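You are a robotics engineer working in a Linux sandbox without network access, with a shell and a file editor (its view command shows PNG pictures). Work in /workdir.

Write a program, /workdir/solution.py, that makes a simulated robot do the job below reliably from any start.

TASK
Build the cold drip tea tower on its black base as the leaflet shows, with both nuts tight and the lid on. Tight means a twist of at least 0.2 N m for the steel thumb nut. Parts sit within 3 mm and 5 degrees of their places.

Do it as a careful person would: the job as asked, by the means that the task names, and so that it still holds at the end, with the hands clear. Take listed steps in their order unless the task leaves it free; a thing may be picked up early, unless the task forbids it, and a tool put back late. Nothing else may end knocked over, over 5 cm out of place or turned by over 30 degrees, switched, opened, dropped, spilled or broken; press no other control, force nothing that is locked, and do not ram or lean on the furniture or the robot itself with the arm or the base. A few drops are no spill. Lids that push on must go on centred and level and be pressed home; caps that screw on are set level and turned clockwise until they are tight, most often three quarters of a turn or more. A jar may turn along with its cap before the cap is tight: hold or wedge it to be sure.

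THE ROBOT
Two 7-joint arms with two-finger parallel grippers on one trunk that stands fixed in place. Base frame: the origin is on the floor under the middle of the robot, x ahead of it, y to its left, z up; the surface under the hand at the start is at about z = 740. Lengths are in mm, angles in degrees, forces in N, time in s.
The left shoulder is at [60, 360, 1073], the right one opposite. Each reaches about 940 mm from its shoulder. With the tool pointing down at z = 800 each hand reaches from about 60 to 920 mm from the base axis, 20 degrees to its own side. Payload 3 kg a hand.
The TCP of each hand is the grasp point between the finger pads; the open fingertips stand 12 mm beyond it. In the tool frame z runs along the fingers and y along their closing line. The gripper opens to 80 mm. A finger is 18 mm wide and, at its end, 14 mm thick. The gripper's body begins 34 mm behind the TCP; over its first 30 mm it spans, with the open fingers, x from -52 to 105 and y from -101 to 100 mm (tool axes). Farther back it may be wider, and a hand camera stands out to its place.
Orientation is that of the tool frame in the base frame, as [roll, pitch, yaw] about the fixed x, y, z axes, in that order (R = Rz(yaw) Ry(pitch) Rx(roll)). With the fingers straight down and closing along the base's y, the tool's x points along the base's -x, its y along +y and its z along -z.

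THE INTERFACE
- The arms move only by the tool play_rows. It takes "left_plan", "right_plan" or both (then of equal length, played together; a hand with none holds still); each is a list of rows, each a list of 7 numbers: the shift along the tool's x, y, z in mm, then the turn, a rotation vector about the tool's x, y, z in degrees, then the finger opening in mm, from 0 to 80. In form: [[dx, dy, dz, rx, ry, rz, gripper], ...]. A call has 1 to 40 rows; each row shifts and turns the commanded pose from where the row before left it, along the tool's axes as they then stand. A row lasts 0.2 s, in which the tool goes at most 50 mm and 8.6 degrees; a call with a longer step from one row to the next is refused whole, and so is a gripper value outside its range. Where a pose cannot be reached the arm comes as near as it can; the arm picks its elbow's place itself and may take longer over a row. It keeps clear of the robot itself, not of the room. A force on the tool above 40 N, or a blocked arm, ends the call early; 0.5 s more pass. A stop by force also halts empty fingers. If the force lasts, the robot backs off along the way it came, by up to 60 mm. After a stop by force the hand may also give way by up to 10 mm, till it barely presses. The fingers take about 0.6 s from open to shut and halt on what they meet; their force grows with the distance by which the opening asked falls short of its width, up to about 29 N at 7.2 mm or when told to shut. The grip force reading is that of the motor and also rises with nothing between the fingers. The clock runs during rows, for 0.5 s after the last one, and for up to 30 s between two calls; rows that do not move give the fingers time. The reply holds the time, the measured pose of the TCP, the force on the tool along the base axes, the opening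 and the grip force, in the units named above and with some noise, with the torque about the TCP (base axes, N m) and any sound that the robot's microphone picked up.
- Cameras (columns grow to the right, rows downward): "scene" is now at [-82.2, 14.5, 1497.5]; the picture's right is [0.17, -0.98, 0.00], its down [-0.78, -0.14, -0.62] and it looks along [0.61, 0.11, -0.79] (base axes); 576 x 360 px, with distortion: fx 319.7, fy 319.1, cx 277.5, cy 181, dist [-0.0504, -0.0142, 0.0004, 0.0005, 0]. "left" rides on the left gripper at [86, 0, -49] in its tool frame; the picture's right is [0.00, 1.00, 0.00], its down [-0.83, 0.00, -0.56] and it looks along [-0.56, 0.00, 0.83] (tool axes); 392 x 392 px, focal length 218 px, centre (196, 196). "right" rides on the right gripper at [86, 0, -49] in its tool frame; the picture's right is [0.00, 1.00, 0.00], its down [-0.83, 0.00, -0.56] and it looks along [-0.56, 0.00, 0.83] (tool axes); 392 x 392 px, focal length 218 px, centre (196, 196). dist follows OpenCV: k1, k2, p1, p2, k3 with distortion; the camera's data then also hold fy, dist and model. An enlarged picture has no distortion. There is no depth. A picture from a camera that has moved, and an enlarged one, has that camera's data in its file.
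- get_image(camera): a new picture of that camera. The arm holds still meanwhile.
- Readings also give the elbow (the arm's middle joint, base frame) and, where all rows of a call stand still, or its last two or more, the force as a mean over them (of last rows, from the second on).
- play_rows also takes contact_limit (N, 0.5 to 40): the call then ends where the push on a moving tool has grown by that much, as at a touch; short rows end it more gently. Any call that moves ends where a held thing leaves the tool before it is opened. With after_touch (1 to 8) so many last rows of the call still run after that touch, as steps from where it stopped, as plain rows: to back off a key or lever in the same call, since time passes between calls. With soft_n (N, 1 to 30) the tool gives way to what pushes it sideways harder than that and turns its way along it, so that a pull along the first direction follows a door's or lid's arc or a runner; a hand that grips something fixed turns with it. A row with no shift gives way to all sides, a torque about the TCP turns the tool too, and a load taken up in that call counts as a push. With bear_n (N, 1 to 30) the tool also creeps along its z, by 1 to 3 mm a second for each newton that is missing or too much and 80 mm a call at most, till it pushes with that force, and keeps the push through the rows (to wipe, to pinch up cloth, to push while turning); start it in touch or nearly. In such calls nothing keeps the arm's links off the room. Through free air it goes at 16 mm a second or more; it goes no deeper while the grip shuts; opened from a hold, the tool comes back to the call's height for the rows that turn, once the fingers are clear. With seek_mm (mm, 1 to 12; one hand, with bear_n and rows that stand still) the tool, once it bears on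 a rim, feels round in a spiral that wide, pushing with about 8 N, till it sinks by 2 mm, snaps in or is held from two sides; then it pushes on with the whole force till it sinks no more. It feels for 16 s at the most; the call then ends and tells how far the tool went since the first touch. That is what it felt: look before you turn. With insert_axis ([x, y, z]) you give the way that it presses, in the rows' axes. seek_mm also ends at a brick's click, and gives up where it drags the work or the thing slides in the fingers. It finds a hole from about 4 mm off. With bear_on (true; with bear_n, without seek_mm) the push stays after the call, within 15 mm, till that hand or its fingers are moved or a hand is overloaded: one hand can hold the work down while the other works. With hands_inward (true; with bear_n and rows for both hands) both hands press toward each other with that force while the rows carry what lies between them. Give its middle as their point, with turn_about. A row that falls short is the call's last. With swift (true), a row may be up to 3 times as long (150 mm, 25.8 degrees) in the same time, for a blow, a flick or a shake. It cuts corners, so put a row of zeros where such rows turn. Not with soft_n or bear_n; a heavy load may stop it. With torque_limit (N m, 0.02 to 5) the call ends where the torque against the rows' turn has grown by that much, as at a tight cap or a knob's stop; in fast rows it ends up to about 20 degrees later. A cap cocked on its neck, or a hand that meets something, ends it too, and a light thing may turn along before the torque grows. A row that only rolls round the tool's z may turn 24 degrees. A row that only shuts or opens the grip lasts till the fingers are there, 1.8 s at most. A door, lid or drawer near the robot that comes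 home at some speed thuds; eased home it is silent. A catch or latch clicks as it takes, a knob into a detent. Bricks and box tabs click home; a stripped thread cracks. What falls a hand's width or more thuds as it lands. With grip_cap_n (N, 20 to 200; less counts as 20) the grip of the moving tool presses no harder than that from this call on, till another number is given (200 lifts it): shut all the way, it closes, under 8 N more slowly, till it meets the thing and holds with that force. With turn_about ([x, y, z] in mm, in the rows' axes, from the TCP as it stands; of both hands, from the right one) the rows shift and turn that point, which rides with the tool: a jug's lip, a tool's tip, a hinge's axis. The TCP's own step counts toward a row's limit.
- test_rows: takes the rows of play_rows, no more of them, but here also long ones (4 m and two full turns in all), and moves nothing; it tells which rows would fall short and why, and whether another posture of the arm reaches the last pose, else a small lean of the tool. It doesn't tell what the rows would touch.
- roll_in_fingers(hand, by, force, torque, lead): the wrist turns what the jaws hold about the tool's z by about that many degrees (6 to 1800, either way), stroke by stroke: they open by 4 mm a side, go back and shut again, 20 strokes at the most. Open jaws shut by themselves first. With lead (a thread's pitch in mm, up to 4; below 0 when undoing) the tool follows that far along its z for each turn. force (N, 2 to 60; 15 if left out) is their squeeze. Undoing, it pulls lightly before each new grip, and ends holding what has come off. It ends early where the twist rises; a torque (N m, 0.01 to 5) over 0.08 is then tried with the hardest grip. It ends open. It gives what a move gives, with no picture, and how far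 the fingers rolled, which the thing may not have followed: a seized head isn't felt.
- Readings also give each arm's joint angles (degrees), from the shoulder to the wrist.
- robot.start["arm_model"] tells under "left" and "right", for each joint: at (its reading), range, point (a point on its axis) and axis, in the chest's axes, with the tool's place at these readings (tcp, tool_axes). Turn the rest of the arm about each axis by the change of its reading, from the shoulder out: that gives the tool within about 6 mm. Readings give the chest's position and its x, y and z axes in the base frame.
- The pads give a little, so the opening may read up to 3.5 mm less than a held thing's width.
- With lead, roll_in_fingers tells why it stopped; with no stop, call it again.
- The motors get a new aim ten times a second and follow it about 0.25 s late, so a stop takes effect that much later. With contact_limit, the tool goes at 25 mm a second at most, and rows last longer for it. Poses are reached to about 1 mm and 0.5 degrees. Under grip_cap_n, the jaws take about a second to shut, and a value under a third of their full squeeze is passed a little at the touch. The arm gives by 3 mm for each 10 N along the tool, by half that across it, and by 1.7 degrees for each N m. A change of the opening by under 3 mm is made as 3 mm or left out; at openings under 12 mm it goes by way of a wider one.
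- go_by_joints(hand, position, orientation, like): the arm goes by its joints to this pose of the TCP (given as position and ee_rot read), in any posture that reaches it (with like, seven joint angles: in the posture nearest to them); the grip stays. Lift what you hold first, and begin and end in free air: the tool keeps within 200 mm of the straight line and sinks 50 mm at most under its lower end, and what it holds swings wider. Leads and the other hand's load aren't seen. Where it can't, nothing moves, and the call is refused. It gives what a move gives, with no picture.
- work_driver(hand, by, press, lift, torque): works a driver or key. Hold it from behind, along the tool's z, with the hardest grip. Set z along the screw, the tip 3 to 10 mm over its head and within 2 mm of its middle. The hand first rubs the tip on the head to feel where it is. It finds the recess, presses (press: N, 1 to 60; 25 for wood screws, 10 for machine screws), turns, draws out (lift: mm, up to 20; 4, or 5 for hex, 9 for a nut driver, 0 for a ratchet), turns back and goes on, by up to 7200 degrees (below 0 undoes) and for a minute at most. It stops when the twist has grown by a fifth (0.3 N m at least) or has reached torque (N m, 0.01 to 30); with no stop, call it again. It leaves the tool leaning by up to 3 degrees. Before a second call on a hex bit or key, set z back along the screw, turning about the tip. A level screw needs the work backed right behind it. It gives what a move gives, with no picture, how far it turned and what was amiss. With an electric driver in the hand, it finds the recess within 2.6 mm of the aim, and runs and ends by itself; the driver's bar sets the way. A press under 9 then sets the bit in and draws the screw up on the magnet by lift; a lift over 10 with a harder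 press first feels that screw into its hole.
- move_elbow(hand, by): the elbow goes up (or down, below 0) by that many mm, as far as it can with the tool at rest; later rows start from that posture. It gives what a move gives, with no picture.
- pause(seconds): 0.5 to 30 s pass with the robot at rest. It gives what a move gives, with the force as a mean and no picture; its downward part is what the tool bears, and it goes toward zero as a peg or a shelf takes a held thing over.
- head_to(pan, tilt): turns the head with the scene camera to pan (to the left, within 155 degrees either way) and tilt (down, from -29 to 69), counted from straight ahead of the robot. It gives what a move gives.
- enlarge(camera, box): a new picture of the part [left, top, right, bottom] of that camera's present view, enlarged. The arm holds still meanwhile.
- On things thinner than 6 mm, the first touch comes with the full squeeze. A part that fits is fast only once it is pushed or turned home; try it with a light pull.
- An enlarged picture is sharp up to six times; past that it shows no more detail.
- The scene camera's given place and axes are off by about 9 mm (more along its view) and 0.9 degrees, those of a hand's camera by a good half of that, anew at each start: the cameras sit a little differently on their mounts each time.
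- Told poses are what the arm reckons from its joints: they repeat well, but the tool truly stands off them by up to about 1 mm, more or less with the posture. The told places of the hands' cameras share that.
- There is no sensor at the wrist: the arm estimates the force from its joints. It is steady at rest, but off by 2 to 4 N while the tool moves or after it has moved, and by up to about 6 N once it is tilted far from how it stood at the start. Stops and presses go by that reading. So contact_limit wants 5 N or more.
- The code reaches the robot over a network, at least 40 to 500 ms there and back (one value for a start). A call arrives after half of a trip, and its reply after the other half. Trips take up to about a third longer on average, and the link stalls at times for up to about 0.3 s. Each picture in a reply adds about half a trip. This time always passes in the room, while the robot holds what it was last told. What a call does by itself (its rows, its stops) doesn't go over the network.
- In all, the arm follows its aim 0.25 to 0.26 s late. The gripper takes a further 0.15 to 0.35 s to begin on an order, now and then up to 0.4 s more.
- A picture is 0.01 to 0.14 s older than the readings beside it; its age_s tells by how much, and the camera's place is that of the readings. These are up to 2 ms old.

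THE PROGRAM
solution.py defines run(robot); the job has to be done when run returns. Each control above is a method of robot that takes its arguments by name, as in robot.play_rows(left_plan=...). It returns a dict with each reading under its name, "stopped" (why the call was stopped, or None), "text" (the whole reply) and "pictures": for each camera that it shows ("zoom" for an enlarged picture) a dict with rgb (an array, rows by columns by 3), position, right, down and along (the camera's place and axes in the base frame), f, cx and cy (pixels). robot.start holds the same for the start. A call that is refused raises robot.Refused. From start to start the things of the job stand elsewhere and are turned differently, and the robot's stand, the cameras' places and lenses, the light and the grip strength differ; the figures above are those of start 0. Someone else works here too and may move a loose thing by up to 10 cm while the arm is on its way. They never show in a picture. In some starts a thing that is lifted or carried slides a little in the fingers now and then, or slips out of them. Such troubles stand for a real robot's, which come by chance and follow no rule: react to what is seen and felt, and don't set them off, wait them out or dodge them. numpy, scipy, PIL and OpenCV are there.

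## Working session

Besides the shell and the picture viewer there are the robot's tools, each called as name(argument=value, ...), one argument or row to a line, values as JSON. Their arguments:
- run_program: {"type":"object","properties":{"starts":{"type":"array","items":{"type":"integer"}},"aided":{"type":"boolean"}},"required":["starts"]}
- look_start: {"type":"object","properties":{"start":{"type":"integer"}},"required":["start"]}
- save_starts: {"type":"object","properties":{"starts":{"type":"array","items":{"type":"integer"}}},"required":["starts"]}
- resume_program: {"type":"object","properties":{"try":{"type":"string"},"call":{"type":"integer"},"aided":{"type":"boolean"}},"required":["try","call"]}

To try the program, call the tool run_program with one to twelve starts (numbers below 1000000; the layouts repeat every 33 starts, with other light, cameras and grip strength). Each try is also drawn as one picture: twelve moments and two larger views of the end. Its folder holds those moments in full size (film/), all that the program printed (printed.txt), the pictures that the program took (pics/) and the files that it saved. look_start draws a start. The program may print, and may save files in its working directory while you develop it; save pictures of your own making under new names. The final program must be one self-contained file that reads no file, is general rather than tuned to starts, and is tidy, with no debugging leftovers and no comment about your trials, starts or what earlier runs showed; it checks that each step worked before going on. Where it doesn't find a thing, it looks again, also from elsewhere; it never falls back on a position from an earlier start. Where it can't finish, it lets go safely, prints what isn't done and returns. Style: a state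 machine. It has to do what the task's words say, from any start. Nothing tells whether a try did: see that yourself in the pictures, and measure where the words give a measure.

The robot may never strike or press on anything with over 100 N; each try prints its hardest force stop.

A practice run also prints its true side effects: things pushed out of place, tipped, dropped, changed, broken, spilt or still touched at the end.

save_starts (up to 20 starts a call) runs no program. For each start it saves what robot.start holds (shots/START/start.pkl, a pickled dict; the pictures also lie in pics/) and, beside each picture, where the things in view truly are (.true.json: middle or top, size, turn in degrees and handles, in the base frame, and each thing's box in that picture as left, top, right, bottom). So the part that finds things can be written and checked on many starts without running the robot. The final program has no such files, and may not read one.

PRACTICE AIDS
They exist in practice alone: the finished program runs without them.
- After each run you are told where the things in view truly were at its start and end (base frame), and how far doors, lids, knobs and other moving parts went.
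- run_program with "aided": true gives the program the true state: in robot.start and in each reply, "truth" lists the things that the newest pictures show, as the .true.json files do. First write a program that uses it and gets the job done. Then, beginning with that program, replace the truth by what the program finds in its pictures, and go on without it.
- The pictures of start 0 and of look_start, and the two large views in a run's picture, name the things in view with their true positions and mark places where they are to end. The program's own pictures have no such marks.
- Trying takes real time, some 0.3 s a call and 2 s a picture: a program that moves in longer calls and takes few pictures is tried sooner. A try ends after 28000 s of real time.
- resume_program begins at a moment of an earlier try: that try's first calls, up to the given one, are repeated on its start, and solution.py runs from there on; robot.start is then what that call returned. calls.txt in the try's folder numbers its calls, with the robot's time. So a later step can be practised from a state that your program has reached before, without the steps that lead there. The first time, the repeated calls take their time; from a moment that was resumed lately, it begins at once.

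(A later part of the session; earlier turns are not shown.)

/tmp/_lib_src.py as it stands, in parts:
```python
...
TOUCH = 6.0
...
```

```bash
cd /workdir; cat > dev/lg.sh <<'EOF'
#!/bin/bash
# lg.sh run_dir [from-pattern] [n]: compact log
sed -e 's/; the commanded pose now.*//' -e 's/stopped in row \([0-9]*\) ([a-z]* hand): the force on the tool changed by as much as was asked/TOUCH@\1/' $1/printed.txt | cut -c1-${W:-210}
EOF
chmod +x dev/lg.sh; dev/lg.sh runs/010_start16 | grep -v '  rows' | sed -n '20,400p'
```

```text
[  88.2 c38]   find dark shelf True [ 493.99 -132.3   739.46] yaw 85.37 lean 0.00 | truth-est [2.01 0.3  0.54] yaw -94.0 tilt 0
[  88.2 c38]   find lid True [233.12  12.58 738.64] yaw -0.00 lean 0.00 | truth-est [ 1.88 -0.58  1.36] yaw 151.0 tilt 0
[  88.2 c38]   find sieve True [448.87 186.83 740.17] yaw -0.00 lean 0.01 | truth-est [ 1.13 -0.83 -0.17] yaw 95.0 tilt 0
[  88.2 c38]   find first nut True [400.72 253.74 740.05] yaw -9.70 lean 0.00 | truth-est [ 1.28 -0.74 -0.05] yaw -69.0 tilt 0
[  88.2 c38]   find second nut True [ 616.69 -186.95  740.17] yaw -9.77 lean 0.00 | truth-est [ 0.31 -0.05 -0.17] yaw 18.0 tilt 0
[  88.2 c38]   leaflet [725.16 390.29 739.69] yaw -9.29 lean 0.00 
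[  88.2 c38] STATE choose flask cpu 21 pics 19
[  88.2 c38]   choose flask left direct w 56 tilt 0 gap 51 ease 33 [747.15  18.29 789.09]
[  88.2 c38] STATE approach flask cpu 21 pics 19
[ 111.9 c41]   measure flask q 0.74 col 0.64 [748.06  19.38 740.05] yaw -0.00 lean 0.00 moved [ 0.91  1.09 -1.04] | truth-est [ 0.94 -0.38 -0.05] yaw -79.0 tilt 0
[ 111.9 c41] STATE grasp flask cpu 21 pics 20
[ 115.8 c44]   measure flask q 0.80 col 0.83 [748.05  19.41 740.43] yaw 0.00 lean 0.01 moved [-0.    0.03  0.38] | truth-est [ 0.95 -0.4  -0.43] yaw -79.0 tilt 0
[ 119.5 c46]   measure flask q 0.77 col 0.89 [748.35  19.32 740.54] yaw -0.00 lean 0.02 moved [ 0.3  -0.09  0.11] | truth-est [ 0.66 -0.31 -0.54] yaw -79.0 tilt 0
[ 122.8 c48] STATE carry flask cpu 22 pics 22
[ 127.5 c50]   held flask q 0.63 foot [ 0.03  0.66 47.44] moved [-0.19  0.83  0.08] turn [-0.14 -0.2   0.  ] | truth-est [ 0.26 -0.83 -0.28] yaw -139.0 tilt 0
[ 127.5 c50]   measure base q 0.80 col 0.88 [507.56  85.38 739.95] yaw 0.31 lean 0.01 moved [-1.02  1.22 -0.05] | truth-est [ 0.44 -0.37  0.05] yaw 1.0 tilt 0
[ 127.5 c50] STATE insert flask cpu 22 pics 23
[ 140.1 c54]   held flask q 0.71 foot [-0.13  0.77 47.21] moved [-0.16  0.1  -0.24] turn [-0.03 -0.39  0.  ] | truth-est [ 0.18 -0.8  -0.71] yaw -139.0 tilt 0
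[ 140.1 c54]   adjust base [507.59  85.67 740.26] yaw 0.46 lean 0.00 moved [0.04 0.3  0.31]
[ 148.8 c59]   sink True foot 24.6 entry 31.5 seat 24.0 off [-0.54  0.49] F [0.9, 1.4, 0.5]
[ 148.8 c59] STATE release flask cpu 22 pics 24
[ 154.6 c61] STATE check flask cpu 22 pics 24
[ 154.6 c62]   measure flask q 0.76 col 0.00 [506.59  86.38 764.49] yaw -59.54 lean 0.01 moved [-1.01  0.7   0.22] | truth-est [ 0.41 -1.38 -0.49] yaw -139.0 tilt 0
The flask is in place.
[ 154.6 c62] STATE choose dark shelf cpu 22 pics 25
[ 154.6 c62]   choose dark shelf left direct w 12 tilt 0 gap 48 ease 55 [ 471.2  -130.46  753.96]
[ 154.6 c62] STATE approach dark shelf cpu 22 pics 25
[ 160.6 c65]   measure dark shelf q 0.98 col 0.93 [ 495.48 -130.98  740.53] yaw 85.76 lean 0.00 moved [1.49 1.32 1.07] | truth-est [ 0.52 -1.02 -0.53] yaw -94.0 tilt 0
[ 160.6 c65] STATE grasp dark shelf cpu 22 pics 26
[ 164.5 c68]   measure dark shelf q 1.00 col 0.82 [ 496.03 -131.09  740.39] yaw 85.77 lean 0.01 moved [ 0.55 -0.11 -0.14] | truth-est [-0.03 -0.91 -0.39] yaw -94.0 tilt 0
[ 169.0 c71]   measure dark shelf q 0.99 col 0.79 [ 495.95 -131.02  740.5 ] yaw 85.74 lean 0.03 moved [-0.08  0.06  0.11] | truth-est [ 0.05 -0.98 -0.5 ] yaw -94.0 tilt 0
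[ 172.2 c73] STATE carry dark shelf cpu 23 pics 28
[ 178.0 c75]   held dark shelf q 0.77 foot [ 0.25 24.31 14.18] moved [-0.02  1.5   0.22] turn [ 0.01 -0.01  0.34] | truth-est [ 0.22 -0.54 -0.13] yaw 0.0 tilt 0
[ 178.0 c75]   measure base q 0.85 col 0.82 [506.87  85.36 740.2 ] yaw 0.41 lean 0.02 moved [-0.72 -0.32 -0.06] | truth-est [ 1.09 -0.34 -0.2 ] yaw 1.0 tilt 0
[ 178.0 c75] STATE insert dark shelf cpu 23 pics 29
[ 183.2 c78]   held dark shelf q 0.86 foot [ 0.29 24.58 14.24] moved [0.04 0.27 0.07] turn [ 0.18  0.02 -0.28] | truth-est [ 0.17 -1.28  0.05] yaw 1.0 tilt 0
[ 197.7 c84]   sink True foot 104.0 entry 196.0 seat 104.0 off [ 0.11 -0.17] F [-0.3, 2.4, 1.9]
[ 197.7 c84] STATE release dark shelf cpu 23 pics 30
[ 203.1 c86] STATE check dark shelf cpu 23 pics 30
[ 203.1 c87]   measure dark shelf q 0.97 col 0.98 [507.49  85.33 843.94] yaw -179.54 lean 0.02 moved [ 0.58 -0.01 -0.26] | truth-est [ 0.51 -1.33  0.06] yaw 1.0 tilt 0
The dark shelf is in place.
[ 203.1 c87] STATE choose green glass cpu 23 pics 31
[ 203.1 c87]   choose green glass left direct w 52 tilt 0 gap 60 ease 18 [821.17 140.19 804.09]
[ 203.1 c87] STATE approach green glass cpu 23 pics 31
[ 209.5 c90]   measure green glass q 0.73 col 0.83 [819.22 142.14 740.32] yaw 0.00 lean 0.00 moved [-1.95  1.95  0.23] | truth-est [ 0.78 -1.15 -0.32] yaw -180.0 tilt 0
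[ 209.5 c90] STATE grasp green glass cpu 23 pics 32
[ 213.4 c93]   measure green glass q 0.89 col 0.93 [819.27 142.08 740.3 ] yaw 0.00 lean 0.02 moved [ 0.05 -0.07 -0.02] | truth-est [ 0.72 -1.08 -0.3 ] yaw -180.0 tilt 0
[ 217.8 c96]   measure green glass q 0.73 col 0.92 [819.24 142.14 740.47] yaw 0.00 lean 0.03 moved [-0.03  0.06  0.17] | truth-est [ 0.74 -1.14 -0.47] yaw -180.0 tilt 0
[ 221.1 c98] STATE carry green glass cpu 24 pics 34
[ 230.6 c101]   held green glass q 0.81 foot [-1.39  0.4  62.95] moved [-0.83  0.08 -0.08] turn [ 0.09 -0.33 -0.  ] | truth-est [-0.38 -0.21 -0.08] yaw 11.0 tilt 0
[ 230.6 c101]   measure dark shelf q 0.79 col 0.99 [507.95  84.37 844.18] yaw -179.47 lean 0.02 moved [ 0.46 -0.96 -0.02] | truth-est [ 0.05 -0.37 -0.18] yaw 1.0 tilt 0
[ 230.6 c101] STATE insert green glass cpu 24 pics 35
[ 238.2 c104]   held green glass q 0.91 foot [-1.53  0.73 62.7 ] moved [-0.15  0.33 -0.25] turn [-0.2  -0.26 -0.01] | truth-est [ 0.04  0.63 -1.27] yaw 11.0 tilt 0
[ 238.2 c104]   adjust dark shelf [507.68  84.34 844.29] yaw -179.40 lean 0.02 moved [-0.27 -0.03  0.11]
[ 244.2 c106]   sink True foot -7.6 entry 14.0 seat -8.0 off [ 0.6 -0.7] F [-0.2, 0.8, 3.2]
[ 244.2 c106] STATE release green glass cpu 24 pics 36
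[ 248.4 c108] STATE check green glass cpu 24 pics 36
[ 248.4 c109]   measure green glass q 0.96 col 0.78 [507.13  85.46 836.19] yaw -169.40 lean 0.03 moved [-0.55  1.11 -0.1 ] | truth-est [-0.15 -0.45 -0.19] yaw 11.0 tilt 0
The green glass is in place.
[ 248.4 c109] STATE choose sieve cpu 24 pics 37
[ 248.4 c109]   choose sieve left direct w 14 tilt 0 gap 19 ease 23 [448.87 186.83 800.17]
[ 248.4 c109] STATE approach sieve cpu 24 pics 37
[ 253.3 c112]   measure sieve q 0.74 col 0.77 [449.35 186.28 740.14] yaw 0.00 lean 0.00 moved [ 0.48 -0.55 -0.03] | truth-est [ 0.65 -0.28 -0.14] yaw 95.0 tilt 0
[ 253.3 c112] STATE grasp sieve cpu 24 pics 38
[ 257.1 c115]   measure sieve q 0.91 col 0.91 [449.9  186.16 739.98] yaw -0.00 lean 0.04 moved [ 0.55 -0.11 -0.16] | truth-est [ 0.08 -0.17  0.02] yaw 95.0 tilt 0
[ 261.8 c118]   measure sieve q 0.91 col 0.90 [449.55 185.6  740.06] yaw -0.00 lean 0.05 moved [-0.36 -0.56  0.07] | truth-est [ 0.43  0.38 -0.06] yaw 95.0 tilt 0
[ 266.0 c121] STATE carry sieve cpu 25 pics 40
[ 274.1 c123]   held sieve q 0.80 foot [-0.03  0.36 59.8 ] moved [ 0.07 -0.15  0.06] turn [ 0.36 -0.23 -0.  ] | truth-est [ 0.19 -1.03  0.31] yaw -115.0 tilt 0
[ 274.1 c123]   measure green glass q 0.80 col 0.36 [505.88  85.82 836.08] yaw -169.40 lean 0.04 moved [-1.25  0.36 -0.21] | truth-est [ 1.1  -0.81 -0.08] yaw 11.0 tilt 0
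[ 274.1 c123] STATE insert sieve cpu 25 pics 41
[ 279.0 c126]   held sieve q 0.92 foot [ 0.46  0.33 59.3 ] moved [ 0.49 -0.02 -0.5 ] turn [ 0.11 -0.24 -0.  ] | truth-est [-0.11 -1.46  0.19] yaw -114.0 tilt 0
[ 279.0 c126]   adjust green glass [506.21  85.92 836.22] yaw -169.40 lean 0.04 moved [0.33 0.1  0.14]
[ 286.6 c129]   sink True foot 29.6 entry 76.0 seat 26.0 off [ 0.83 -0.22] F [-1.0, 2.7, 1.3]
[ 286.6 c129] STATE release sieve cpu 25 pics 42
[ 290.1 c131] STATE check sieve cpu 25 pics 42
[ 290.1 c132]   measure sieve q 0.93 col 0.00 [504.49  85.06 863.69] yaw 150.60 lean 0.04 moved [-1.73 -0.86  1.47] | truth-est [ 1.49 -0.05 -0.69] yaw -114.0 tilt 0
The sieve is in place.
[ 290.1 c132] STATE choose pale shelf cpu 25 pics 43
[ 290.1 c132]   choose pale shelf right relay w 16 tilt 0 gap 49 ease 23 [ 806.15 -133.13  755.25]
[ 290.1 c132] STATE approach pale shelf cpu 27 pics 43
[ 311.6 c138]   measure pale shelf q 1.00 col 0.95 [ 812.81 -154.97  739.91] yaw 16.43 lean 0.00 moved [ 0.66 -1.59 -0.85] | truth-est [-0.81  0.97  0.09] yaw -164.0 tilt 0
[ 311.6 c138] STATE grasp pale shelf cpu 28 pics 44
[ 315.6 c141]   measure pale shelf q 1.00 col 0.91 [ 812.76 -155.06  739.85] yaw 16.39 lean 0.01 moved [-0.04 -0.09 -0.06] | truth-est [-0.76  1.06  0.15] yaw -164.0 tilt 0
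[ 320.1 c144]   measure pale shelf q 0.99 col 0.81 [ 812.5  -154.68  740.06] yaw 16.48 lean 0.03 moved [-0.26  0.38  0.21] | truth-est [-0.5   0.68 -0.06] yaw -164.0 tilt 0
[ 323.4 c146] STATE set_down pale shelf cpu 28 pics 46
[ 323.4 c147]   held pale shelf q 0.91 foot [  0.45 -23.15  14.53] moved [ 0.37 -2.09 -0.12] turn [-0.11  0.01 -0.13] | truth-est [ 0.04  1.11 -0.41] yaw -164.0 tilt 0
[ 332.1 c149]   held pale shelf q 0.96 foot [  0.4  -23.19  14.56] moved [-0.05 -0.04  0.03] turn [-0.04 -0.02 -0.06] | truth-est [-0.16 -0.47  0.21] yaw 0.0 tilt 0
[ 341.9 c154]   measure pale shelf q 1.00 col 0.92 [ 454.25 -105.25  739.86] yaw -179.88 lean 0.01 moved [ 0.05  0.16 -0.14] | truth-est [-0.25  0.25  0.14] yaw 0.0 tilt 0
[ 341.9 c154] STATE choose pale shelf cpu 29 pics 49
[ 341.9 c154]   choose pale shelf right direct w 16 tilt 0 gap 48 ease 32 [ 454.3  -126.36  754.36]
[ 341.9 c154] STATE approach pale shelf cpu 29 pics 49
[ 344.3 c157]   measure pale shelf q 1.00 col 0.92 [ 454.31 -105.34  739.97] yaw -179.91 lean 0.02 moved [ 0.06 -0.09  0.1 ] | truth-est [-0.31  0.34  0.03] yaw 0.0 tilt 0
[ 344.3 c157] STATE grasp pale shelf cpu 29 pics 50
[ 348.2 c160]   measure pale shelf q 1.00 col 0.88 [ 454.3  -105.14  739.84] yaw -179.92 lean 0.03 moved [-0.01  0.2  -0.12] | truth-est [-0.3   0.14  0.16] yaw 0.0 tilt 0
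[ 352.0 c162]   measure pale shelf q 0.99 col 0.59 [ 454.3  -105.5   740.17] yaw -179.70 lean 0.04 moved [ 0.   -0.36  0.33] | truth-est [-0.31  0.5  -0.17] yaw 0.0 tilt 0
[ 355.3 c164] STATE carry pale shelf cpu 30 pics 52
[ 364.8 c167]   held pale shelf q 0.61 foot [ -0.27 -21.61  12.97] moved [ 0.26 -1.16 -0.93] turn [0.41 0.47 0.4 ] | truth-est [ 0.34 -0.53 -0.84] yaw -180.0 tilt 0
[ 364.8 c167]   measure base q 0.85 col 0.96 [507.97  83.96 740.04] yaw 0.70 lean 0.01 moved [ 1.88 -0.8  -0.16] | truth-est [ 0.01  1.04 -0.04] yaw 1.0 tilt 0
[ 364.8 c167] STATE insert pale shelf cpu 30 pics 53
[ 368.4 c170]   held pale shelf q 0.95 foot [ -0.48 -23.08  13.9 ] moved [-0.2  -1.47  0.94] turn [-0.82 -0.5  -0.29] | truth-est [0.01 1.19 0.19] yaw -179.0 tilt 1
[ 375.5 c172]   sink True foot 196.2 entry 224.0 seat 196.0 off [-0.08 -0.07] F [0.6, -1.9, 3.5]
[ 375.5 c172] STATE release pale shelf cpu 30 pics 54
[ 378.4 c174] STATE check pale shelf cpu 30 pics 54
[ 378.4 c175]   measure pale shelf q 0.99 col 0.87 [508.1   83.64 935.84] yaw 0.55 lean 0.01 moved [ 0.09 -0.31 -0.2 ] | truth-est [-0.1   1.36  0.16] yaw -180.0 tilt 0
The pale shelf is in place.
[ 378.4 c175] STATE choose first nut cpu 30 pics 55
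[ 378.4 c175]   choose first nut right direct w 25 tilt 0 gap 31 ease 47 [400.72 253.74 756.05]
[ 378.4 c175] STATE approach first nut cpu 30 pics 55
[ 390.9 c179]   measure first nut q 0.68 col 0.08 [401.37 253.   740.04] yaw -8.62 lean 0.00 moved [ 0.65 -0.73 -0.02] | truth-est [ 0.63 -0.   -0.04] yaw -69.0 tilt 0
[ 390.9 c179]   measure first nut q 0.69 col 0.08 [401.35 252.99 739.99] yaw -8.94 lean 0.00 moved [-1.38 -0.75 -0.01] | truth-est [0.65 0.01 0.01] yaw -69.0 tilt 0
[ 390.9 c179]   measure first nut q 0.10 col 0.00 [290.72 278.12 740.01] yaw 9.94 lean 0.00 moved [-4.   -7.62  0.01] | truth-est [111.28 -25.12  -0.01] yaw -69.0 tilt 0
[ 390.9 c179]   measure first nut q 0.11 col 0.02 [331.04 270.99 739.98] yaw 4.75 lean 0.00 moved [ 0.32 -4.75 -0.02] | truth-est [ 70.96 -17.99   0.02] yaw -69.0 tilt 0
[ 390.9 c179]   measure first nut q 0.04 col 0.01 [370.08 339.82 740.  ] yaw 15.09 lean 0.00 moved [-0.65 -1.92 -0.  ] | truth-est [ 31.92 -86.82   0.  ] yaw -69.0 tilt 0
[ 390.9 c179]   measure first nut q 0.09 col 0.00 [263.21 311.37 740.01] yaw -10.09 lean 0.00 moved [-9.51  1.64  0.01] | truth-est [138.79 -58.37  -0.01] yaw -69.0 tilt 0
[ 390.9 c179]   find first nut True [401.35 252.99 739.99] yaw -8.94 lean 0.00 | truth-est [0.65 0.01 0.01] yaw -69.0 tilt 0
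[ 390.9 c179] STATE grasp first nut cpu 31 pics 56
[ 395.2 c182]   measure first nut q 0.87 col 0.00 [400.78 252.77 739.44] yaw -8.56 lean 0.00 moved [-0.56 -0.22 -0.55] | truth-est [1.22 0.23 0.56] yaw -69.0 tilt 0
first nut, grasp: the part is not under the fingers
[ 395.2 c182] STATE recover first nut cpu 31 pics 57
[ 398.9 c184] STATE survey first nut cpu 31 pics 57
[ 422.0 c196]   find first nut True [400.78 253.58 740.07] yaw -10.13 lean 0.00 | truth-est [ 1.22 -0.58 -0.07] yaw -69.0 tilt 0
[ 422.0 c196]   leaflet [725.16 390.29 739.69] yaw -9.29 lean 0.00 
[ 422.0 c196] STATE choose first nut cpu 33 pics 65
[ 422.0 c196]   choose first nut left direct w 25 tilt 0 gap 36 ease 14 [400.78 253.58 756.07]
[ 422.0 c196] STATE approach first nut cpu 33 pics 65
[ 433.7 c199]   measure first nut q 0.62 col 0.08 [401.48 252.58 740.12] yaw -9.70 lean 0.00 moved [ 0.7  -1.    0.05] | truth-est [ 0.52  0.42 -0.12] yaw -69.0 tilt 0
[ 433.7 c199]   measure first nut q 0.63 col 0.08 [401.52 252.55 740.05] yaw -9.72 lean 0.00 moved [ 0.74 -1.03  0.05] | truth-est [ 0.48  0.45 -0.05] yaw -69.0 tilt 0
[ 433.7 c199]   measure first nut q 0.30 col 0.03 [371.44 198.64 739.98] yaw 9.63 lean 0.00 moved [-7.34  3.06 -0.02] | truth-est [30.56 54.36  0.02] yaw -69.0 tilt 0
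[ 433.7 c199]   measure first nut q 0.20 col 0.02 [351.91 227.77 740.01] yaw -9.82 lean 0.00 moved [3.13 4.19 0.01] | truth-est [50.09 25.23 -0.01] yaw -69.0 tilt 0
[ 433.7 c199]   measure first nut q 0.15 col 0.00 [348.08 257.98 740.  ] yaw 5.45 lean 0.00 moved [ 7.3 -7.6  0. ] | truth-est [53.92 -4.98 -0.  ] yaw -69.0 tilt 0
[ 433.7 c199]   measure first nut q 0.14 col 0.00 [293.69 294.09 740.01] yaw 9.95 lean 0.00 moved [-5.09  8.52  0.01] | truth-est [108.31 -41.09  -0.01] yaw -69.0 tilt 0
[ 433.7 c199]   find first nut True [401.52 252.55 740.05] yaw -9.72 lean 0.00 | truth-est [ 0.48  0.45 -0.05] yaw -69.0 tilt 0
[ 433.7 c199] STATE grasp first nut cpu 34 pics 66
[ 437.9 c202]   measure first nut q 0.86 col 0.67 [401.77 253.9  740.88] yaw -9.53 lean 0.01 moved [0.26 1.35 0.82] | truth-est [ 0.23 -0.9  -0.88] yaw -69.0 tilt 0
[ 442.6 c205]   measure first nut q 0.79 col 0.27 [401.37 253.88 740.9 ] yaw -9.51 lean 0.01 moved [-0.4  -0.02  0.03] | truth-est [ 0.63 -0.88 -0.9 ] yaw -69.0 tilt 0
[ 447.8 c209] STATE carry first nut cpu 34 pics 68
[ 452.2 c211]   held first nut q 0.80 foot [ 0.01  0.59 16.13] moved [-0.16  0.31  0.23] turn [-0.05  0.18  0.  ] | truth-est [ 0.71 -0.81 -0.23] yaw -14.0 tilt 0
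[ 452.2 c211]   measure base q 0.67 col 0.86 [507.92  86.14 740.03] yaw 1.01 lean 0.01 moved [-0.05  2.18 -0.01] | truth-est [ 0.05 -1.14 -0.03] yaw 1.0 tilt 0
[ 452.2 c211] STATE insert first nut cpu 34 pics 69
[ 454.6 c214]   held first nut q 0.87 foot [-0.39  0.63 16.28] moved [-0.4   0.03  0.15] turn [ 0.03 -0.47  0.01] | truth-est [ 0.31 -1.36 -0.23] yaw -14.0 tilt 0
[ 454.6 c214]   adjust base [507.95  86.15 740.04] yaw 1.01 lean 0.02 moved [0.03 0.01 0.01]
[ 462.3 c219]   sink True foot 217.9 entry 224.0 seat 210.0 off [ 0.6  -0.25] F [0.4, 1.4, 0.8]
[ 462.3 c219] STATE tighten first nut cpu 34 pics 70
[ 527.2 c220]     roll_in_fingers l [442.5, 85.1, 970.9] [-180.0, 0.6, -39.4] F [0.7, 1.2, 0.4] M [-0.14, 0.0, 0.08] w 37.8 j3 14.3  ['fingers rolled: 1090.0', 'strokes: 7']
t: 527.2
left_position: [442.5, 85.1, 970.9]
left_ee_rot: [-180.0, 0.6, -39.4]
left_wrist_force: [0.7, 1.2, 0.4]
left_mean force: [0.71, 1.23, 0.44]
left_moment: [-0.14, 0.0, 0.08]
left_gripper_width: 37.8
left_gripper_force: 0.0
left_joint angles: [21.4, -4.7, 14.3, 140.0, 1.6, 45.2, -184.9]
left_elbow: [103.1, 321.0, 1394.1]
right_position: [330.9, -520.6, 1148.1]
right_ee_rot: [179.7, -0.1, -179.8]
right_wrist_force: [-0.3, -1.1, 0.4]
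right_mean force: [-0.28, -1.08, 0.36]
right_moment: [0.03, 0.13, -0.09]
right_gripper_width: 48.4
right_gripper_force: 0.1
right_joint angles: [-24.8, -45.1, -4.6, 147.0, -3.1, 78.2, -27.5]
right_elbow: [-93.1, -297.2, 1354.0]
chest position: [-0.0, -0.1, 1072.9]
chest axes: [[1.0, 0.0, 0.0], [0.0, 1.0, 0.0], [0.0, 0.0, 1.0]]
head pan, tilt: [0.0, 50.1]
fingers rolled: 1090.0
strokes: 7
[ 589.6 c221]     roll_in_fingers l [442.8, 85.3, 968.2] [179.9, 0.7, -39.7] F [-1.0, 1.4, 0.6] M [-0.09, -0.18, 0.12] w 37.8 j3 10.9  ['fingers rolled: 900.0', 'strokes: 6']
t: 589.6
left_position: [442.8, 85.3, 968.2]
left_ee_rot: [179.9, 0.7, -39.7]
left_wrist_force: [-1.0, 1.4, 0.6]
left_mean force: [-1.03, 1.51, 0.64]
left_moment: [-0.09, -0.18, 0.12]
left_gripper_width: 37.8
left_gripper_force: 0.0
left_joint angles: [24.7, -4.3, 10.9, 140.1, 1.2, 44.9, -184.9]
left_elbow: [104.9, 321.9, 1394.0]
right_position: [331.0, -520.5, 1148.1]
right_ee_rot: [179.7, -0.1, -179.8]
right_wrist_force: [0.4, -1.6, 0.2]
right_mean force: [0.33, -1.52, 0.18]
right_moment: [0.18, 0.07, -0.01]
right_gripper_width: 48.4
right_gripper_force: 0.0
right_joint angles: [-24.7, -45.1, -4.6, 147.0, -3.1, 78.2, -27.5]
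right_elbow: [-93.1, -297.2, 1354.0]
chest position: [-0.0, -0.1, 1072.9]
chest axes: [[1.0, 0.0, 0.0], [0.0, 1.0, 0.0], [0.0, 0.0, 1.0]]
head pan, tilt: [0.0, 50.1]
fingers rolled: 900.0
strokes: 6
[ 626.1 c222]     roll_in_fingers l [442.4, 85.8, 967.8] [-179.6, -0.1, 58.7] F [0.6, 1.7, -0.2] M [-0.21, -0.15, 0.01] w 37.0 j3 14.3 the twist at the wrist rose to the torque asked for ['fingers rolled: 311.0
t: 626.1
left_position: [442.4, 85.8, 967.8]
left_ee_rot: [-179.6, -0.1, 58.7]
left_wrist_force: [0.6, 1.7, -0.2]
left_mean force: [0.61, 1.77, -0.14]
left_moment: [-0.21, -0.15, 0.01]
left_gripper_width: 37.0
left_gripper_force: 0.1
left_joint angles: [21.3, -4.5, 14.3, 140.4, 1.5, 44.4, -86.8]
left_elbow: [103.0, 320.9, 1394.0]
right_position: [330.9, -520.6, 1148.1]
right_ee_rot: [179.7, -0.1, -179.8]
right_wrist_force: [0.4, -0.8, 0.0]
right_mean force: [0.43, -0.77, -0.01]
right_moment: [0.02, 0.24, 0.0]
right_gripper_width: 48.4
right_gripper_force: 0.1
right_joint angles: [-24.7, -45.1, -4.6, 147.0, -3.2, 78.2, -27.5]
right_elbow: [-93.1, -297.2, 1354.0]
chest position: [-0.0, -0.1, 1072.9]
chest axes: [[1.0, 0.0, 0.0], [0.0, 1.0, 0.0], [0.0, 0.0, 1.0]]
head pan, tilt: [0.0, 50.1]
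fingers rolled: 311.0
strokes: 4
stopped: the twist at the wrist rose to the torque asked for
[ 626.1 c222] STATE release first nut cpu 34 pics 70
[ 629.0 c224] STATE check first nut cpu 35 pics 70
[ 629.0 c225]   measure first nut q 0.84 col 0.17 [442.94  86.2  951.29] yaw 47.57 lean 0.02 moved [-1.07  1.18  1.23] | truth-est [-0.95 -1.2  -1.29] yaw -132.0 tilt 0
The first nut is in place.
[ 629.0 c225] STATE choose second nut cpu 35 pics 71
[ 629.0 c225]   choose second nut left direct w 25 tilt 0 gap 50 ease 23 [ 614.76 -188.11  756.35]
[ 629.0 c225] STATE approach second nut cpu 35 pics 71
[ 637.7 c228]   measure second nut q 0.78 col 0.98 [ 616.03 -185.8   740.72] yaw -11.05 lean 0.00 moved [1.27 2.32 0.37] | truth-est [ 0.97 -1.2  -0.72] yaw 18.0 tilt 0
[ 637.7 c228] STATE grasp second nut cpu 35 pics 72
[ 641.6 c231]   measure second nut q 0.84 col 0.92 [ 616.09 -185.94  740.64] yaw -12.59 lean 0.00 moved [ 0.05 -0.14 -0.08] | truth-est [ 0.91 -1.06 -0.64] yaw 18.0 tilt 0
[ 647.0 c235]   measure second nut q 0.91 col 0.72 [ 617.78 -185.68  739.83] yaw -12.78 lean 0.01 moved [ 1.7   0.26 -0.81] | truth-est [-0.78 -1.32  0.17] yaw 18.0 tilt 0
[ 652.4 c239] STATE carry second nut cpu 35 pics 74
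[ 657.2 c241]   held second nut q 0.85 foot [ 0.32  0.59 16.21] moved [-0.11  0.86  0.04] turn [-0.07 -0.44 -0.07] | truth-est [-0.74 -0.49  0.29] yaw -8.0 tilt 0
[ 657.2 c241]   measure base q 0.85 col 0.93 [506.24  87.51 740.07] yaw 0.01 lean 0.02 moved [-1.71  1.36  0.03] | truth-est [-0.27 -1.51 -0.07] yaw 1.0 tilt 0
[ 657.2 c241] STATE insert second nut cpu 35 pics 75
[ 659.6 c244]   held second nut q 0.85 foot [ 0.08  0.57 16.24] moved [-0.24 -0.02  0.03] turn [-0.01 -0.47 -0.34] | truth-est [-0.66 -0.23  0.01] yaw -9.0 tilt 0
[ 659.6 c244]   adjust base [506.16  87.38 740.06] yaw 0.01 lean 0.02 moved [-0.08 -0.13 -0.01]
[ 666.5 c249]   sink False foot 223.3 entry 224.0 seat 210.0 off [ 0.46 -0.07] F [0.7, 2.0, 1.7]
[ 667.7 c251]   held second nut q 0.89 foot [-0.02  0.58 16.28] moved [-0.1   0.01  0.04] turn [-0.01 -0.1  -0.36] | truth-est [-1.09 -0.72  0.11] yaw -10.0 tilt 0
[ 667.7 c251]   adjust base [506.11  87.42 740.04] yaw 0.01 lean 0.02 moved [-0.05  0.03 -0.01]
[ 672.6 c254]   sink False foot 223.5 entry 224.0 seat 210.0 off [-0.04 -0.06] F [-0.9, 1.9, 1.7]
[ 681.4 c258]   sink True foot 217.2 entry 224.0 seat 210.0 off [ 1.2  -0.15] F [0.3, 1.3, 0.7]
[ 681.4 c258] STATE tighten second nut cpu 35 pics 77
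[ 744.9 c259]     roll_in_fingers l [570.6, 86.5, 970.2] [-179.4, 0.8, -41.8] F [0.8, 1.2, 0.8] M [-0.18, -0.13, 0.07] w 37.8 j3 32.2  ['fingers rolled: 1090.0', 'strokes: 7']
t: 744.9
left_position: [570.6, 86.5, 970.2]
left_ee_rot: [-179.4, 0.8, -41.8]
left_wrist_force: [0.8, 1.2, 0.8]
left_mean force: [0.81, 1.29, 0.86]
left_moment: [-0.18, -0.13, 0.07]
left_gripper_width: 37.8
left_gripper_force: 0.0
left_joint angles: [-2.6, 14.4, 32.2, 118.0, -10.8, 50.9, -186.0]
left_elbow: [207.9, 322.8, 1361.9]
right_position: [330.9, -520.6, 1148.1]
right_ee_rot: [179.7, -0.1, -179.8]
right_wrist_force: [-0.5, -0.7, 1.0]
right_mean force: [-0.44, -0.71, 1.07]
right_moment: [-0.01, 0.27, 0.06]
right_gripper_width: 48.4
right_gripper_force: 0.0
right_joint angles: [-24.7, -45.1, -4.7, 147.0, -3.2, 78.2, -27.5]
right_elbow: [-93.9, -297.0, 1354.0]
chest position: [-0.0, -0.1, 1072.9]
chest axes: [[1.0, 0.0, 0.0], [0.0, 1.0, 0.0], [0.0, 0.0, 1.0]]
head pan, tilt: [0.0, 50.1]
fingers rolled: 1090.0
strokes: 7
[ 806.3 c260]     roll_in_fingers l [570.8, 86.6, 967.0] [-179.1, 0.3, -67.8] F [0.9, 1.3, 0.2] M [-0.12, 0.04, -0.04] w 37.8 j3 42.5  ['fingers rolled: 930.0', 'strokes: 6']
t: 806.3
left_position: [570.8, 86.6, 967.0]
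left_ee_rot: [-179.1, 0.3, -67.8]
left_wrist_force: [0.9, 1.3, 0.2]
left_mean force: [0.98, 1.38, 0.3]
left_moment: [-0.12, 0.04, -0.04]
left_gripper_width: 37.8
left_gripper_force: 0.0
left_joint angles: [-12.4, 16.2, 42.5, 118.8, -15.5, 49.8, -208.8]
left_elbow: [214.9, 337.0, 1358.9]
right_position: [330.9, -520.5, 1148.1]
right_ee_rot: [179.7, -0.1, -179.8]
right_wrist_force: [0.0, 0.0, 0.0]
right_mean force: [-0.05, -0.01, 0.03]
right_moment: [-0.14, 0.3, -0.01]
right_gripper_width: 48.4
right_gripper_force: 0.0
right_joint angles: [-24.6, -45.1, -4.7, 147.0, -3.2, 78.2, -27.5]
right_elbow: [-93.9, -297.0, 1354.0]
chest position: [-0.0, -0.1, 1072.9]
chest axes: [[1.0, 0.0, 0.0], [0.0, 1.0, 0.0], [0.0, 0.0, 1.0]]
head pan, tilt: [0.0, 50.1]
fingers rolled: 930.0
strokes: 6
[ 840.2 c261]     roll_in_fingers l [570.8, 86.4, 966.2] [-179.7, -0.9, 2.0] F [1.3, 1.2, -0.4] M [-0.24, 0.04, 0.01] w 37.5 j3 32.5 the twist at the wrist rose to the torque asked for ['fingers rolled: 127.0',
t: 840.2
left_position: [570.8, 86.4, 966.2]
left_ee_rot: [-179.7, -0.9, 2.0]
left_wrist_force: [1.3, 1.2, -0.4]
left_mean force: [1.3, 1.39, -0.37]
left_moment: [-0.24, 0.04, 0.01]
left_gripper_width: 37.5
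left_gripper_force: 0.0
left_joint angles: [-3.1, 14.3, 32.5, 119.1, -11.1, 48.7, -142.1]
left_elbow: [208.0, 324.1, 1362.2]
right_position: [330.9, -520.6, 1148.1]
right_ee_rot: [179.7, -0.1, -179.8]
right_wrist_force: [0.0, -0.1, 0.1]
right_mean force: [0.05, -0.13, 0.11]
right_moment: [-0.02, 0.32, 0.11]
right_gripper_width: 48.4
right_gripper_force: 0.0
right_joint angles: [-24.6, -45.1, -4.7, 147.0, -3.2, 78.2, -27.5]
right_elbow: [-93.9, -297.0, 1354.0]
chest position: [-0.0, -0.1, 1072.9]
chest axes: [[1.0, 0.0, 0.0], [0.0, 1.0, 0.0], [0.0, 0.0, 1.0]]
head pan, tilt: [0.0, 50.1]
fingers rolled: 127.0
strokes: 4
stopped: the twist at the wrist rose to the torque asked for
[ 840.2 c261] STATE release second nut cpu 36 pics 77
[ 843.1 c263] STATE check second nut cpu 36 pics 77
[ 843.1 c264]   measure second nut q 0.84 col 0.00 [571.23  86.02 951.08] yaw -51.14 lean 0.02 moved [ 1.06 -1.4   1.06] | truth-est [-0.23 -0.02 -1.08] yaw -21.0 tilt 0
The second nut is in place.
[ 843.1 c264] STATE choose blue glass cpu 36 pics 78
[ 843.1 c264]   choose blue glass left direct w 58 tilt 0 gap 38 ease 10 [347.22 149.54 819.28]
[ 843.1 c264] STATE approach blue glass cpu 36 pics 78
[ 851.1 c267]   measure blue glass q 0.88 col 0.87 [348.48 149.66 740.04] yaw 0.00 lean 0.01 moved [1.27 0.1  0.76] | truth-est [-0.48 -0.65 -0.04] yaw 132.0 tilt 0
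[ 851.1 c267] STATE grasp blue glass cpu 36 pics 79
[ 855.0 c270]   measure blue glass q 0.93 col 0.91 [348.37 149.87 740.92] yaw -0.00 lean 0.02 moved [-0.11  0.21  0.88] | truth-est [-0.38 -0.85 -0.92] yaw 132.0 tilt 0
[ 858.7 c272]   measure blue glass q 0.82 col 0.90 [348.13 149.86 740.72] yaw -0.00 lean 0.04 moved [-0.24 -0.01 -0.2 ] | truth-est [-0.15 -0.83 -0.72] yaw 132.0 tilt 0
[ 862.1 c274] STATE carry blue glass cpu 36 pics 81
[ 866.0 c276]   held blue glass q 0.81 foot [ 0.34  0.19 80.11] moved [ 0.01  0.66 -0.17] turn [ 0.2  -0.03  0.01] | truth-est [ 0.47 -1.05 -0.41] yaw 152.0 tilt 0
[ 866.0 c276]   measure pale shelf q 0.80 col 0.90 [506.65  86.12 935.95] yaw -0.27 lean 0.01 moved [ 0.47 -0.94 -0.09] | truth-est [ 0.35 -1.12  0.05] yaw -180.0 tilt 0
[ 866.0 c276] STATE insert blue glass cpu 36 pics 82
[ 869.2 c279]   held blue glass q 0.90 foot [-0.44  0.26 79.95] moved [-0.78  0.07 -0.16] turn [-0.03 -0.45 -0.  ] | truth-est [ 0.   -1.06 -0.73] yaw 152.0 tilt 0
[ 869.2 c279]   adjust pale shelf [506.38  86.5  935.97] yaw -0.29 lean 0.01 moved [-0.27  0.38  0.02]
[ 876.0 c282]   sink True foot -6.9 entry 14.0 seat -8.0 off [-0.13  0.18] F [-0.3, 2.2, 2.5]
[ 876.0 c282] STATE release blue glass cpu 37 pics 83
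[ 879.2 c284] STATE check blue glass cpu 37 pics 83
[ 879.2 c285]   measure blue glass q 0.95 col 0.95 [505.96  87.21 928.29] yaw 19.71 lean 0.01 moved [-0.42  0.7   0.33] | truth-est [ 0.04 -1.2  -0.29] yaw 153.0 tilt 0
The blue glass is in place.
[ 879.2 c285] STATE choose lid cpu 37 pics 84
[ 879.2 c285]   choose lid left direct w 18 tilt 0 gap 60 ease 18 [233.28  12.59 766.75]
[ 879.2 c285] STATE approach lid cpu 37 pics 84
[ 889.9 c289]   measure lid q 0.67 col 0.91 [234.81  12.37 739.54] yaw 0.00 lean 0.00 moved [ 1.52 -0.23  0.78] | truth-est [ 0.19 -0.37  0.46] yaw 151.0 tilt 0
[ 889.9 c289] STATE grasp lid cpu 37 pics 85
[ 893.8 c292]   measure lid q 0.78 col 0.83 [235.25  12.26 741.59] yaw -0.00 lean 0.02 moved [ 0.45 -0.11  2.06] | truth-est [-0.26 -0.26 -1.59] yaw 151.0 tilt 0
[ 899.2 c296]   measure lid q 0.80 col 0.63 [235.03  12.28 741.09] yaw -0.00 lean 0.01 moved [-0.22  0.02 -0.5 ] | truth-est [-0.04 -0.28 -1.09] yaw 151.0 tilt 0
[ 902.9 c298] STATE carry lid cpu 37 pics 87
[ 910.5 c300]   held lid q 0.68 foot [-0.19  0.56 28.4 ] moved [-0.1   1.08 -0.21] turn [ 0.01 -0.21 -0.  ] | truth-est [-0.14 -0.75 -1.01] yaw -80.0 tilt 0
[ 910.5 c300]   measure blue glass q 0.95 col 0.91 [506.2   87.14 928.09] yaw 19.71 lean 0.01 moved [ 0.24 -0.07  0.13] | truth-est [-0.2  -1.13 -0.09] yaw 153.0 tilt 0
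[ 910.5 c300] STATE insert lid cpu 37 pics 88
[ 912.8 c303]   held lid q 0.73 foot [ 0.01  0.56 28.21] moved [ 0.19  0.   -0.19] turn [-0.1  -0.02 -0.  ] | truth-est [-0.91 -0.93 -1.47] yaw -80.0 tilt 0
[ 912.8 c303]   adjust blue glass [506.27  87.1  928.46] yaw 19.71 lean 0.02 moved [ 0.07 -0.04  0.37]
[ 921.1 c308]   sink True foot 84.7 entry 92.0 seat 85.0 off [-0.39  0.23] F [-0.3, 1.1, 2.1]
[ 921.1 c308] STATE release lid cpu 37 pics 89
[ 926.6 c311] STATE check lid cpu 37 pics 89
[ 926.6 c312]   measure lid q 0.84 col 0.94 [ 506.07   87.05 1013.15] yaw 129.71 lean 0.01 moved [-0.22 -0.03 -0.31] | truth-est [-0.07 -1.05 -1.15] yaw -80.0 tilt 0
The lid is in place.
[ 926.6 c312] STATE finish  cpu 38 pics 90
The tower is built.
[ 937.4 c317] END cpu 38 pics 90
```

View /workdir/runs/010_start16/film.png

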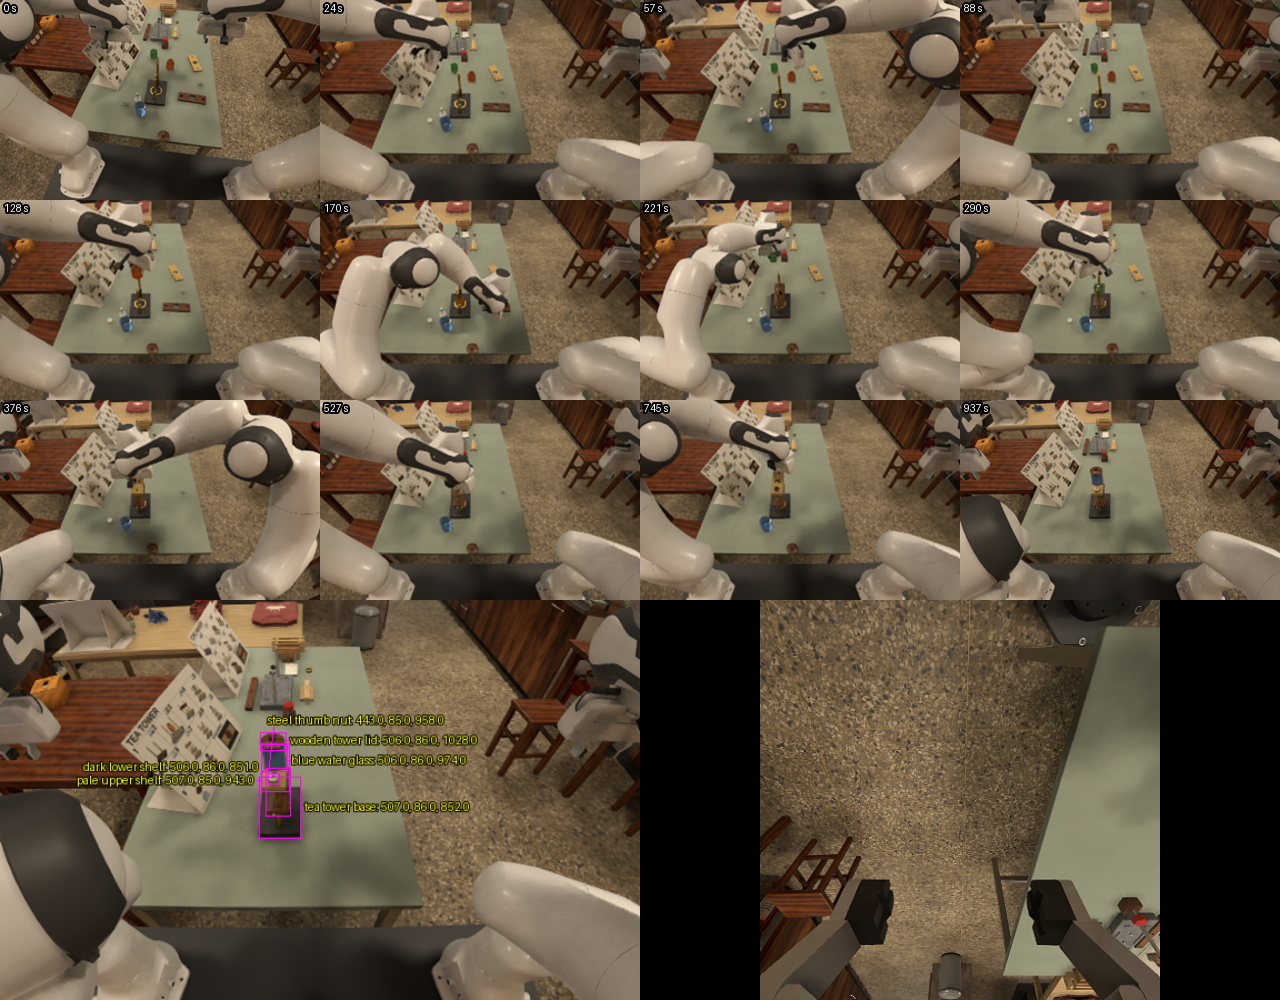

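```bash
cd /workdir && dev/lg.sh runs/010_start3 | grep -n 'STATE.*sieve' | head -12; dev/lg.sh runs/010_start3 | awk '/STATE choose sieve/{f=1} f{print; n++} n>45{exit}'
```

```text
271:[ 497.9 c213] STATE choose sieve cpu 52 pics 73
273:[ 497.9 c213] STATE approach sieve cpu 58 pics 73
279:[ 525.6 c218] STATE grasp sieve cpu 58 pics 74
289:[ 538.5 c227] STATE set_down sieve cpu 59 pics 76
298:[ 553.9 c235] STATE choose sieve cpu 62 pics 79
300:[ 553.9 c235] STATE approach sieve cpu 62 pics 79
304:[ 563.8 c238] STATE grasp sieve cpu 62 pics 80
314:[ 575.1 c246] STATE recover sieve cpu 63 pics 82
317:[ 579.0 c248] STATE survey sieve cpu 63 pics 82
348:[ 697.9 c307] STATE recover sieve cpu 81 pics 122
351:[ 706.8 c309] STATE survey sieve cpu 81 pics 122
383:[ 828.5 c369] STATE recover sieve cpu 97 pics 162
[ 497.9 c213] STATE choose sieve cpu 52 pics 73
[ 497.9 c213]   choose sieve right relay w 14 tilt 30 gap 22 ease 62 [296.95 209.41 792.92]
[ 497.9 c213] STATE approach sieve cpu 58 pics 73
[ 505.6 c214]     rows1 r [328.2, -519.9, 1148.7] [179.9, 0.0, 179.8] F [1.4, -0.4, 0.0] M [0.15, 0.24, 0.13] w 40.5 j3 -3.4  
[ 513.4 c215]     rows36 l [329.3, 519.2, 1150.3] [179.9, 0.0, -179.8] F [1.4, 0.8, -0.3] M [-0.15, 0.08, 0.14] w 57.6 j3 -28.9  
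[ 522.0 c216]     rows40 r [309.6, 199.4, 1149.3] [-179.8, -29.4, -12.6] F [1.4, -1.8, -1.1] M [0.26, 0.33, 0.0] w 40.5 j3 44.4  
[ 525.6 c217]     rows15 r [297.1, 209.5, 882.0] [179.9, -29.8, -10.2] F [0.6, -1.2, -1.0] M [0.21, 0.29, -0.14] w 40.5 j3 37.4  
[ 525.6 c218]   measure sieve q 0.84 col 0.88 [297.95 209.26 739.87] yaw -0.00 lean 0.01 moved [ 0.99 -0.15 -0.06] | truth-est [ 0.05 -0.27  0.13] yaw -111.0 tilt 0
[ 525.6 c218] STATE grasp sieve cpu 58 pics 74
[ 526.8 c219]     rows2 r [298.2, 209.2, 882.1] [180.0, -29.8, -10.2] F [0.6, -0.9, -1.0] M [0.2, 0.16, -0.09] w 40.5 j3 37.3  
[ 529.5 c220]     rows11 r [298.0, 209.6, 827.2] [180.0, -29.8, -10.2] F [0.8, -0.8, 0.0] M [-0.04, 0.1, -0.09] w 40.5 j3 33.8  
[ 529.5 c221]   measure sieve q 0.79 col 0.39 [297.65 209.45 739.51] yaw -0.00 lean 0.05 moved [-0.3   0.19 -0.36] | truth-est [ 0.34 -0.47  0.49] yaw -111.0 tilt 0
[ 533.1 c222]     rows14 r [298.2, 208.6, 793.7] [179.9, -29.8, -10.2] F [0.7, -1.9, -0.3] M [0.05, 0.25, -0.07] w 40.5 j3 31.7  
[ 533.1 c223]   measure sieve q 0.79 col 0.28 [297.47 209.58 739.89] yaw -0.00 lean 0.08 moved [-0.18  0.13  0.38] | truth-est [ 0.51 -0.61  0.11] yaw -111.0 tilt 0
[ 534.2 c224]     rows2 r [298.4, 209.7, 792.7] [179.9, -29.8, -10.2] F [0.5, -1.9, 0.0] M [0.24, 0.3, -0.1] w 40.5 j3 31.6  
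[ 535.2 c225]     rows2 r [297.4, 209.6, 792.8] [180.0, -29.9, -10.2] F [0.2, -1.2, -0.3] M [0.11, 0.2, -0.09] w 40.5 j3 31.6  
[ 536.6 c226]     rows1 r [297.4, 209.6, 792.8] [180.0, -29.9, -10.2] F [0.3, -1.2, -0.2] M [0.14, 0.21, -0.08] w 13.1 j3 31.6  
[ 538.5 c227]     rows7 r [297.0, 209.0, 883.0] [179.9, -29.9, -10.2] F [0.9, -0.7, -1.5] M [-0.05, 0.36, -0.18] w 13.1 j3 36.6  
[ 538.5 c227] STATE set_down sieve cpu 59 pics 76
[ 538.5 c228]   held sieve q 0.76 foot [-26.13  -0.16  46.05] moved [ 0.18 -0.17  0.14] turn [-0.25 -0.12 -0.32] | truth-est [ 0.84 -0.52  0.14] yaw -111.0 tilt 0
[ 543.9 c229]     rows8 r [313.9, 103.5, 882.6] [-179.5, -30.1, -10.7] F [0.4, -1.6, -0.4] M [0.22, 0.32, -0.26] w 13.1 j3 36.6  
[ 543.9 c230]   held sieve q 0.78 foot [-25.99  -0.28  45.95] moved [ 0.15 -0.12 -0.09] turn [ 0.13 -0.1   0.17] | truth-est [0.34 0.   0.18] yaw -111.0 tilt 0
[ 545.0 c231]     rows2 r [314.0, 103.6, 882.8] [-179.5, -30.1, -10.7] F [0.5, -1.4, -0.4] M [0.2, 0.34, -0.26] w 13.1 j3 36.6  
[ 550.8 c232]     rows27 r [314.1, 104.6, 792.8] [-179.5, -30.1, -10.7] F [0.2, -1.5, 0.4] M [0.05, 0.36, -0.07] w 13.1 j3 31.8 TOUCH@26
[ 552.0 c233]     rows1 r [314.1, 104.6, 792.8] [-179.5, -30.1, -10.6] F [0.4, -1.3, 0.1] M [0.05, 0.36, -0.07] w 40.1 j3 31.8  
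[ 553.9 c234]     rows7 r [314.1, 105.3, 882.3] [-179.5, -30.1, -10.6] F [0.7, -1.4, -1.1] M [0.09, 0.24, -0.26] w 40.1 j3 37.9  
[ 553.9 c235]   measure sieve q 0.86 col 0.96 [315.01 104.77 739.98] yaw -0.18 lean 0.01 moved [ 0.23 -0.4  -0.02] | truth-est [-0.01  0.23  0.02] yaw -111.0 tilt 0
[ 553.9 c235] STATE choose sieve cpu 62 pics 79
[ 553.9 c235]   choose sieve right direct w 14 tilt 0 gap 43 ease 44 [315.01 104.77 799.98]
[ 553.9 c235] STATE approach sieve cpu 62 pics 79
[ 555.4 c236]     rows1 r [314.1, 105.3, 882.3] [-179.5, -30.1, -10.6] F [0.6, -1.4, -1.1] M [0.1, 0.23, -0.25] w 40.1 j3 37.9  
[ 563.8 c237]     rows39 r [314.4, 105.2, 889.7] [-179.9, 0.0, -170.3] F [0.5, -0.8, 0.1] M [0.02, 0.22, -0.09] w 40.1 j3 26.0  
[ 563.8 c238]   measure sieve q 0.85 col 0.94 [315.67 104.25 740.16] yaw -0.18 lean 0.00 moved [ 0.67 -0.52  0.18] | truth-est [-0.67  0.75 -0.16] yaw -111.0 tilt 0
[ 563.8 c238] STATE grasp sieve cpu 62 pics 80
[ 564.9 c239]     rows2 r [315.4, 105.1, 889.7] [-179.9, 0.0, -170.3] F [0.9, -0.8, -0.3] M [0.07, 0.21, -0.13] w 40.1 j3 26.0  
[ 567.7 c240]     rows11 r [315.4, 104.2, 834.9] [-179.9, 0.0, -170.3] F [1.0, 0.5, 1.6] M [0.04, 0.18, 0.13] w 40.1 j3 22.3  
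[ 567.7 c241]   measure sieve q 0.88 col 0.92 [315.81 104.18 740.24] yaw -0.18 lean 0.03 moved [ 0.14 -0.07  0.08] | truth-est [-0.8   0.82 -0.24] yaw -111.0 tilt 0
[ 571.3 c242]     rows14 r [314.5, 104.7, 800.1] [-179.9, 0.0, -170.3] F [1.4, 0.3, 0.7] M [-0.19, 0.2, -0.08] w 40.1 j3 19.4  
[ 571.3 c243]   measure sieve q 0.90 col 0.74 [316.7  104.35 740.02] yaw -0.18 lean 0.05 moved [ 0.89  0.17 -0.22] | truth-est [-1.68  0.65 -0.02] yaw -111.0 tilt 0
[ 572.4 c244]     rows2 r [316.9, 104.4, 800.3] [-179.9, 0.0, -170.3] F [0.1, 0.6, 0.4] M [-0.36, 0.09, -0.05] w 40.1 j3 19.4  
[ 573.6 c245]     rows1 r [316.9, 104.4, 800.3] [-179.9, 0.0, -170.3] F [0.3, 0.8, 0.6] M [-0.4, 0.09, -0.02] w 12.9 j3 19.4  
[ 575.1 c246]     rows7 r [316.7, 104.0, 880.2] [-179.9, 0.0, -170.4] F [0.6, 0.2, -0.5] M [-0.11, 0.06, -0.02] w 2.2 j3 25.1 stopped in row 5 (right hand): the held thing left the tool; the commanded pose is n
sieve, grasp: the part has left the fingers
[ 575.1 c246] STATE recover sieve cpu 63 pics 82
[ 576.3 c247]     rows1 r [316.5, 103.9, 880.5] [-179.9, 0.0, -170.4] F [0.7, 0.0, -0.5] M [-0.09, 0.1, -0.1] w 20.2 j3 25.1  
[ 579.0 c248]     rows11 r [316.2, 104.1, 969.9] [-179.9, 0.0, -170.3] F [0.8, 0.0, -0.8] M [-0.02, 0.18, 0.06] w 20.2 j3 27.9  
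```

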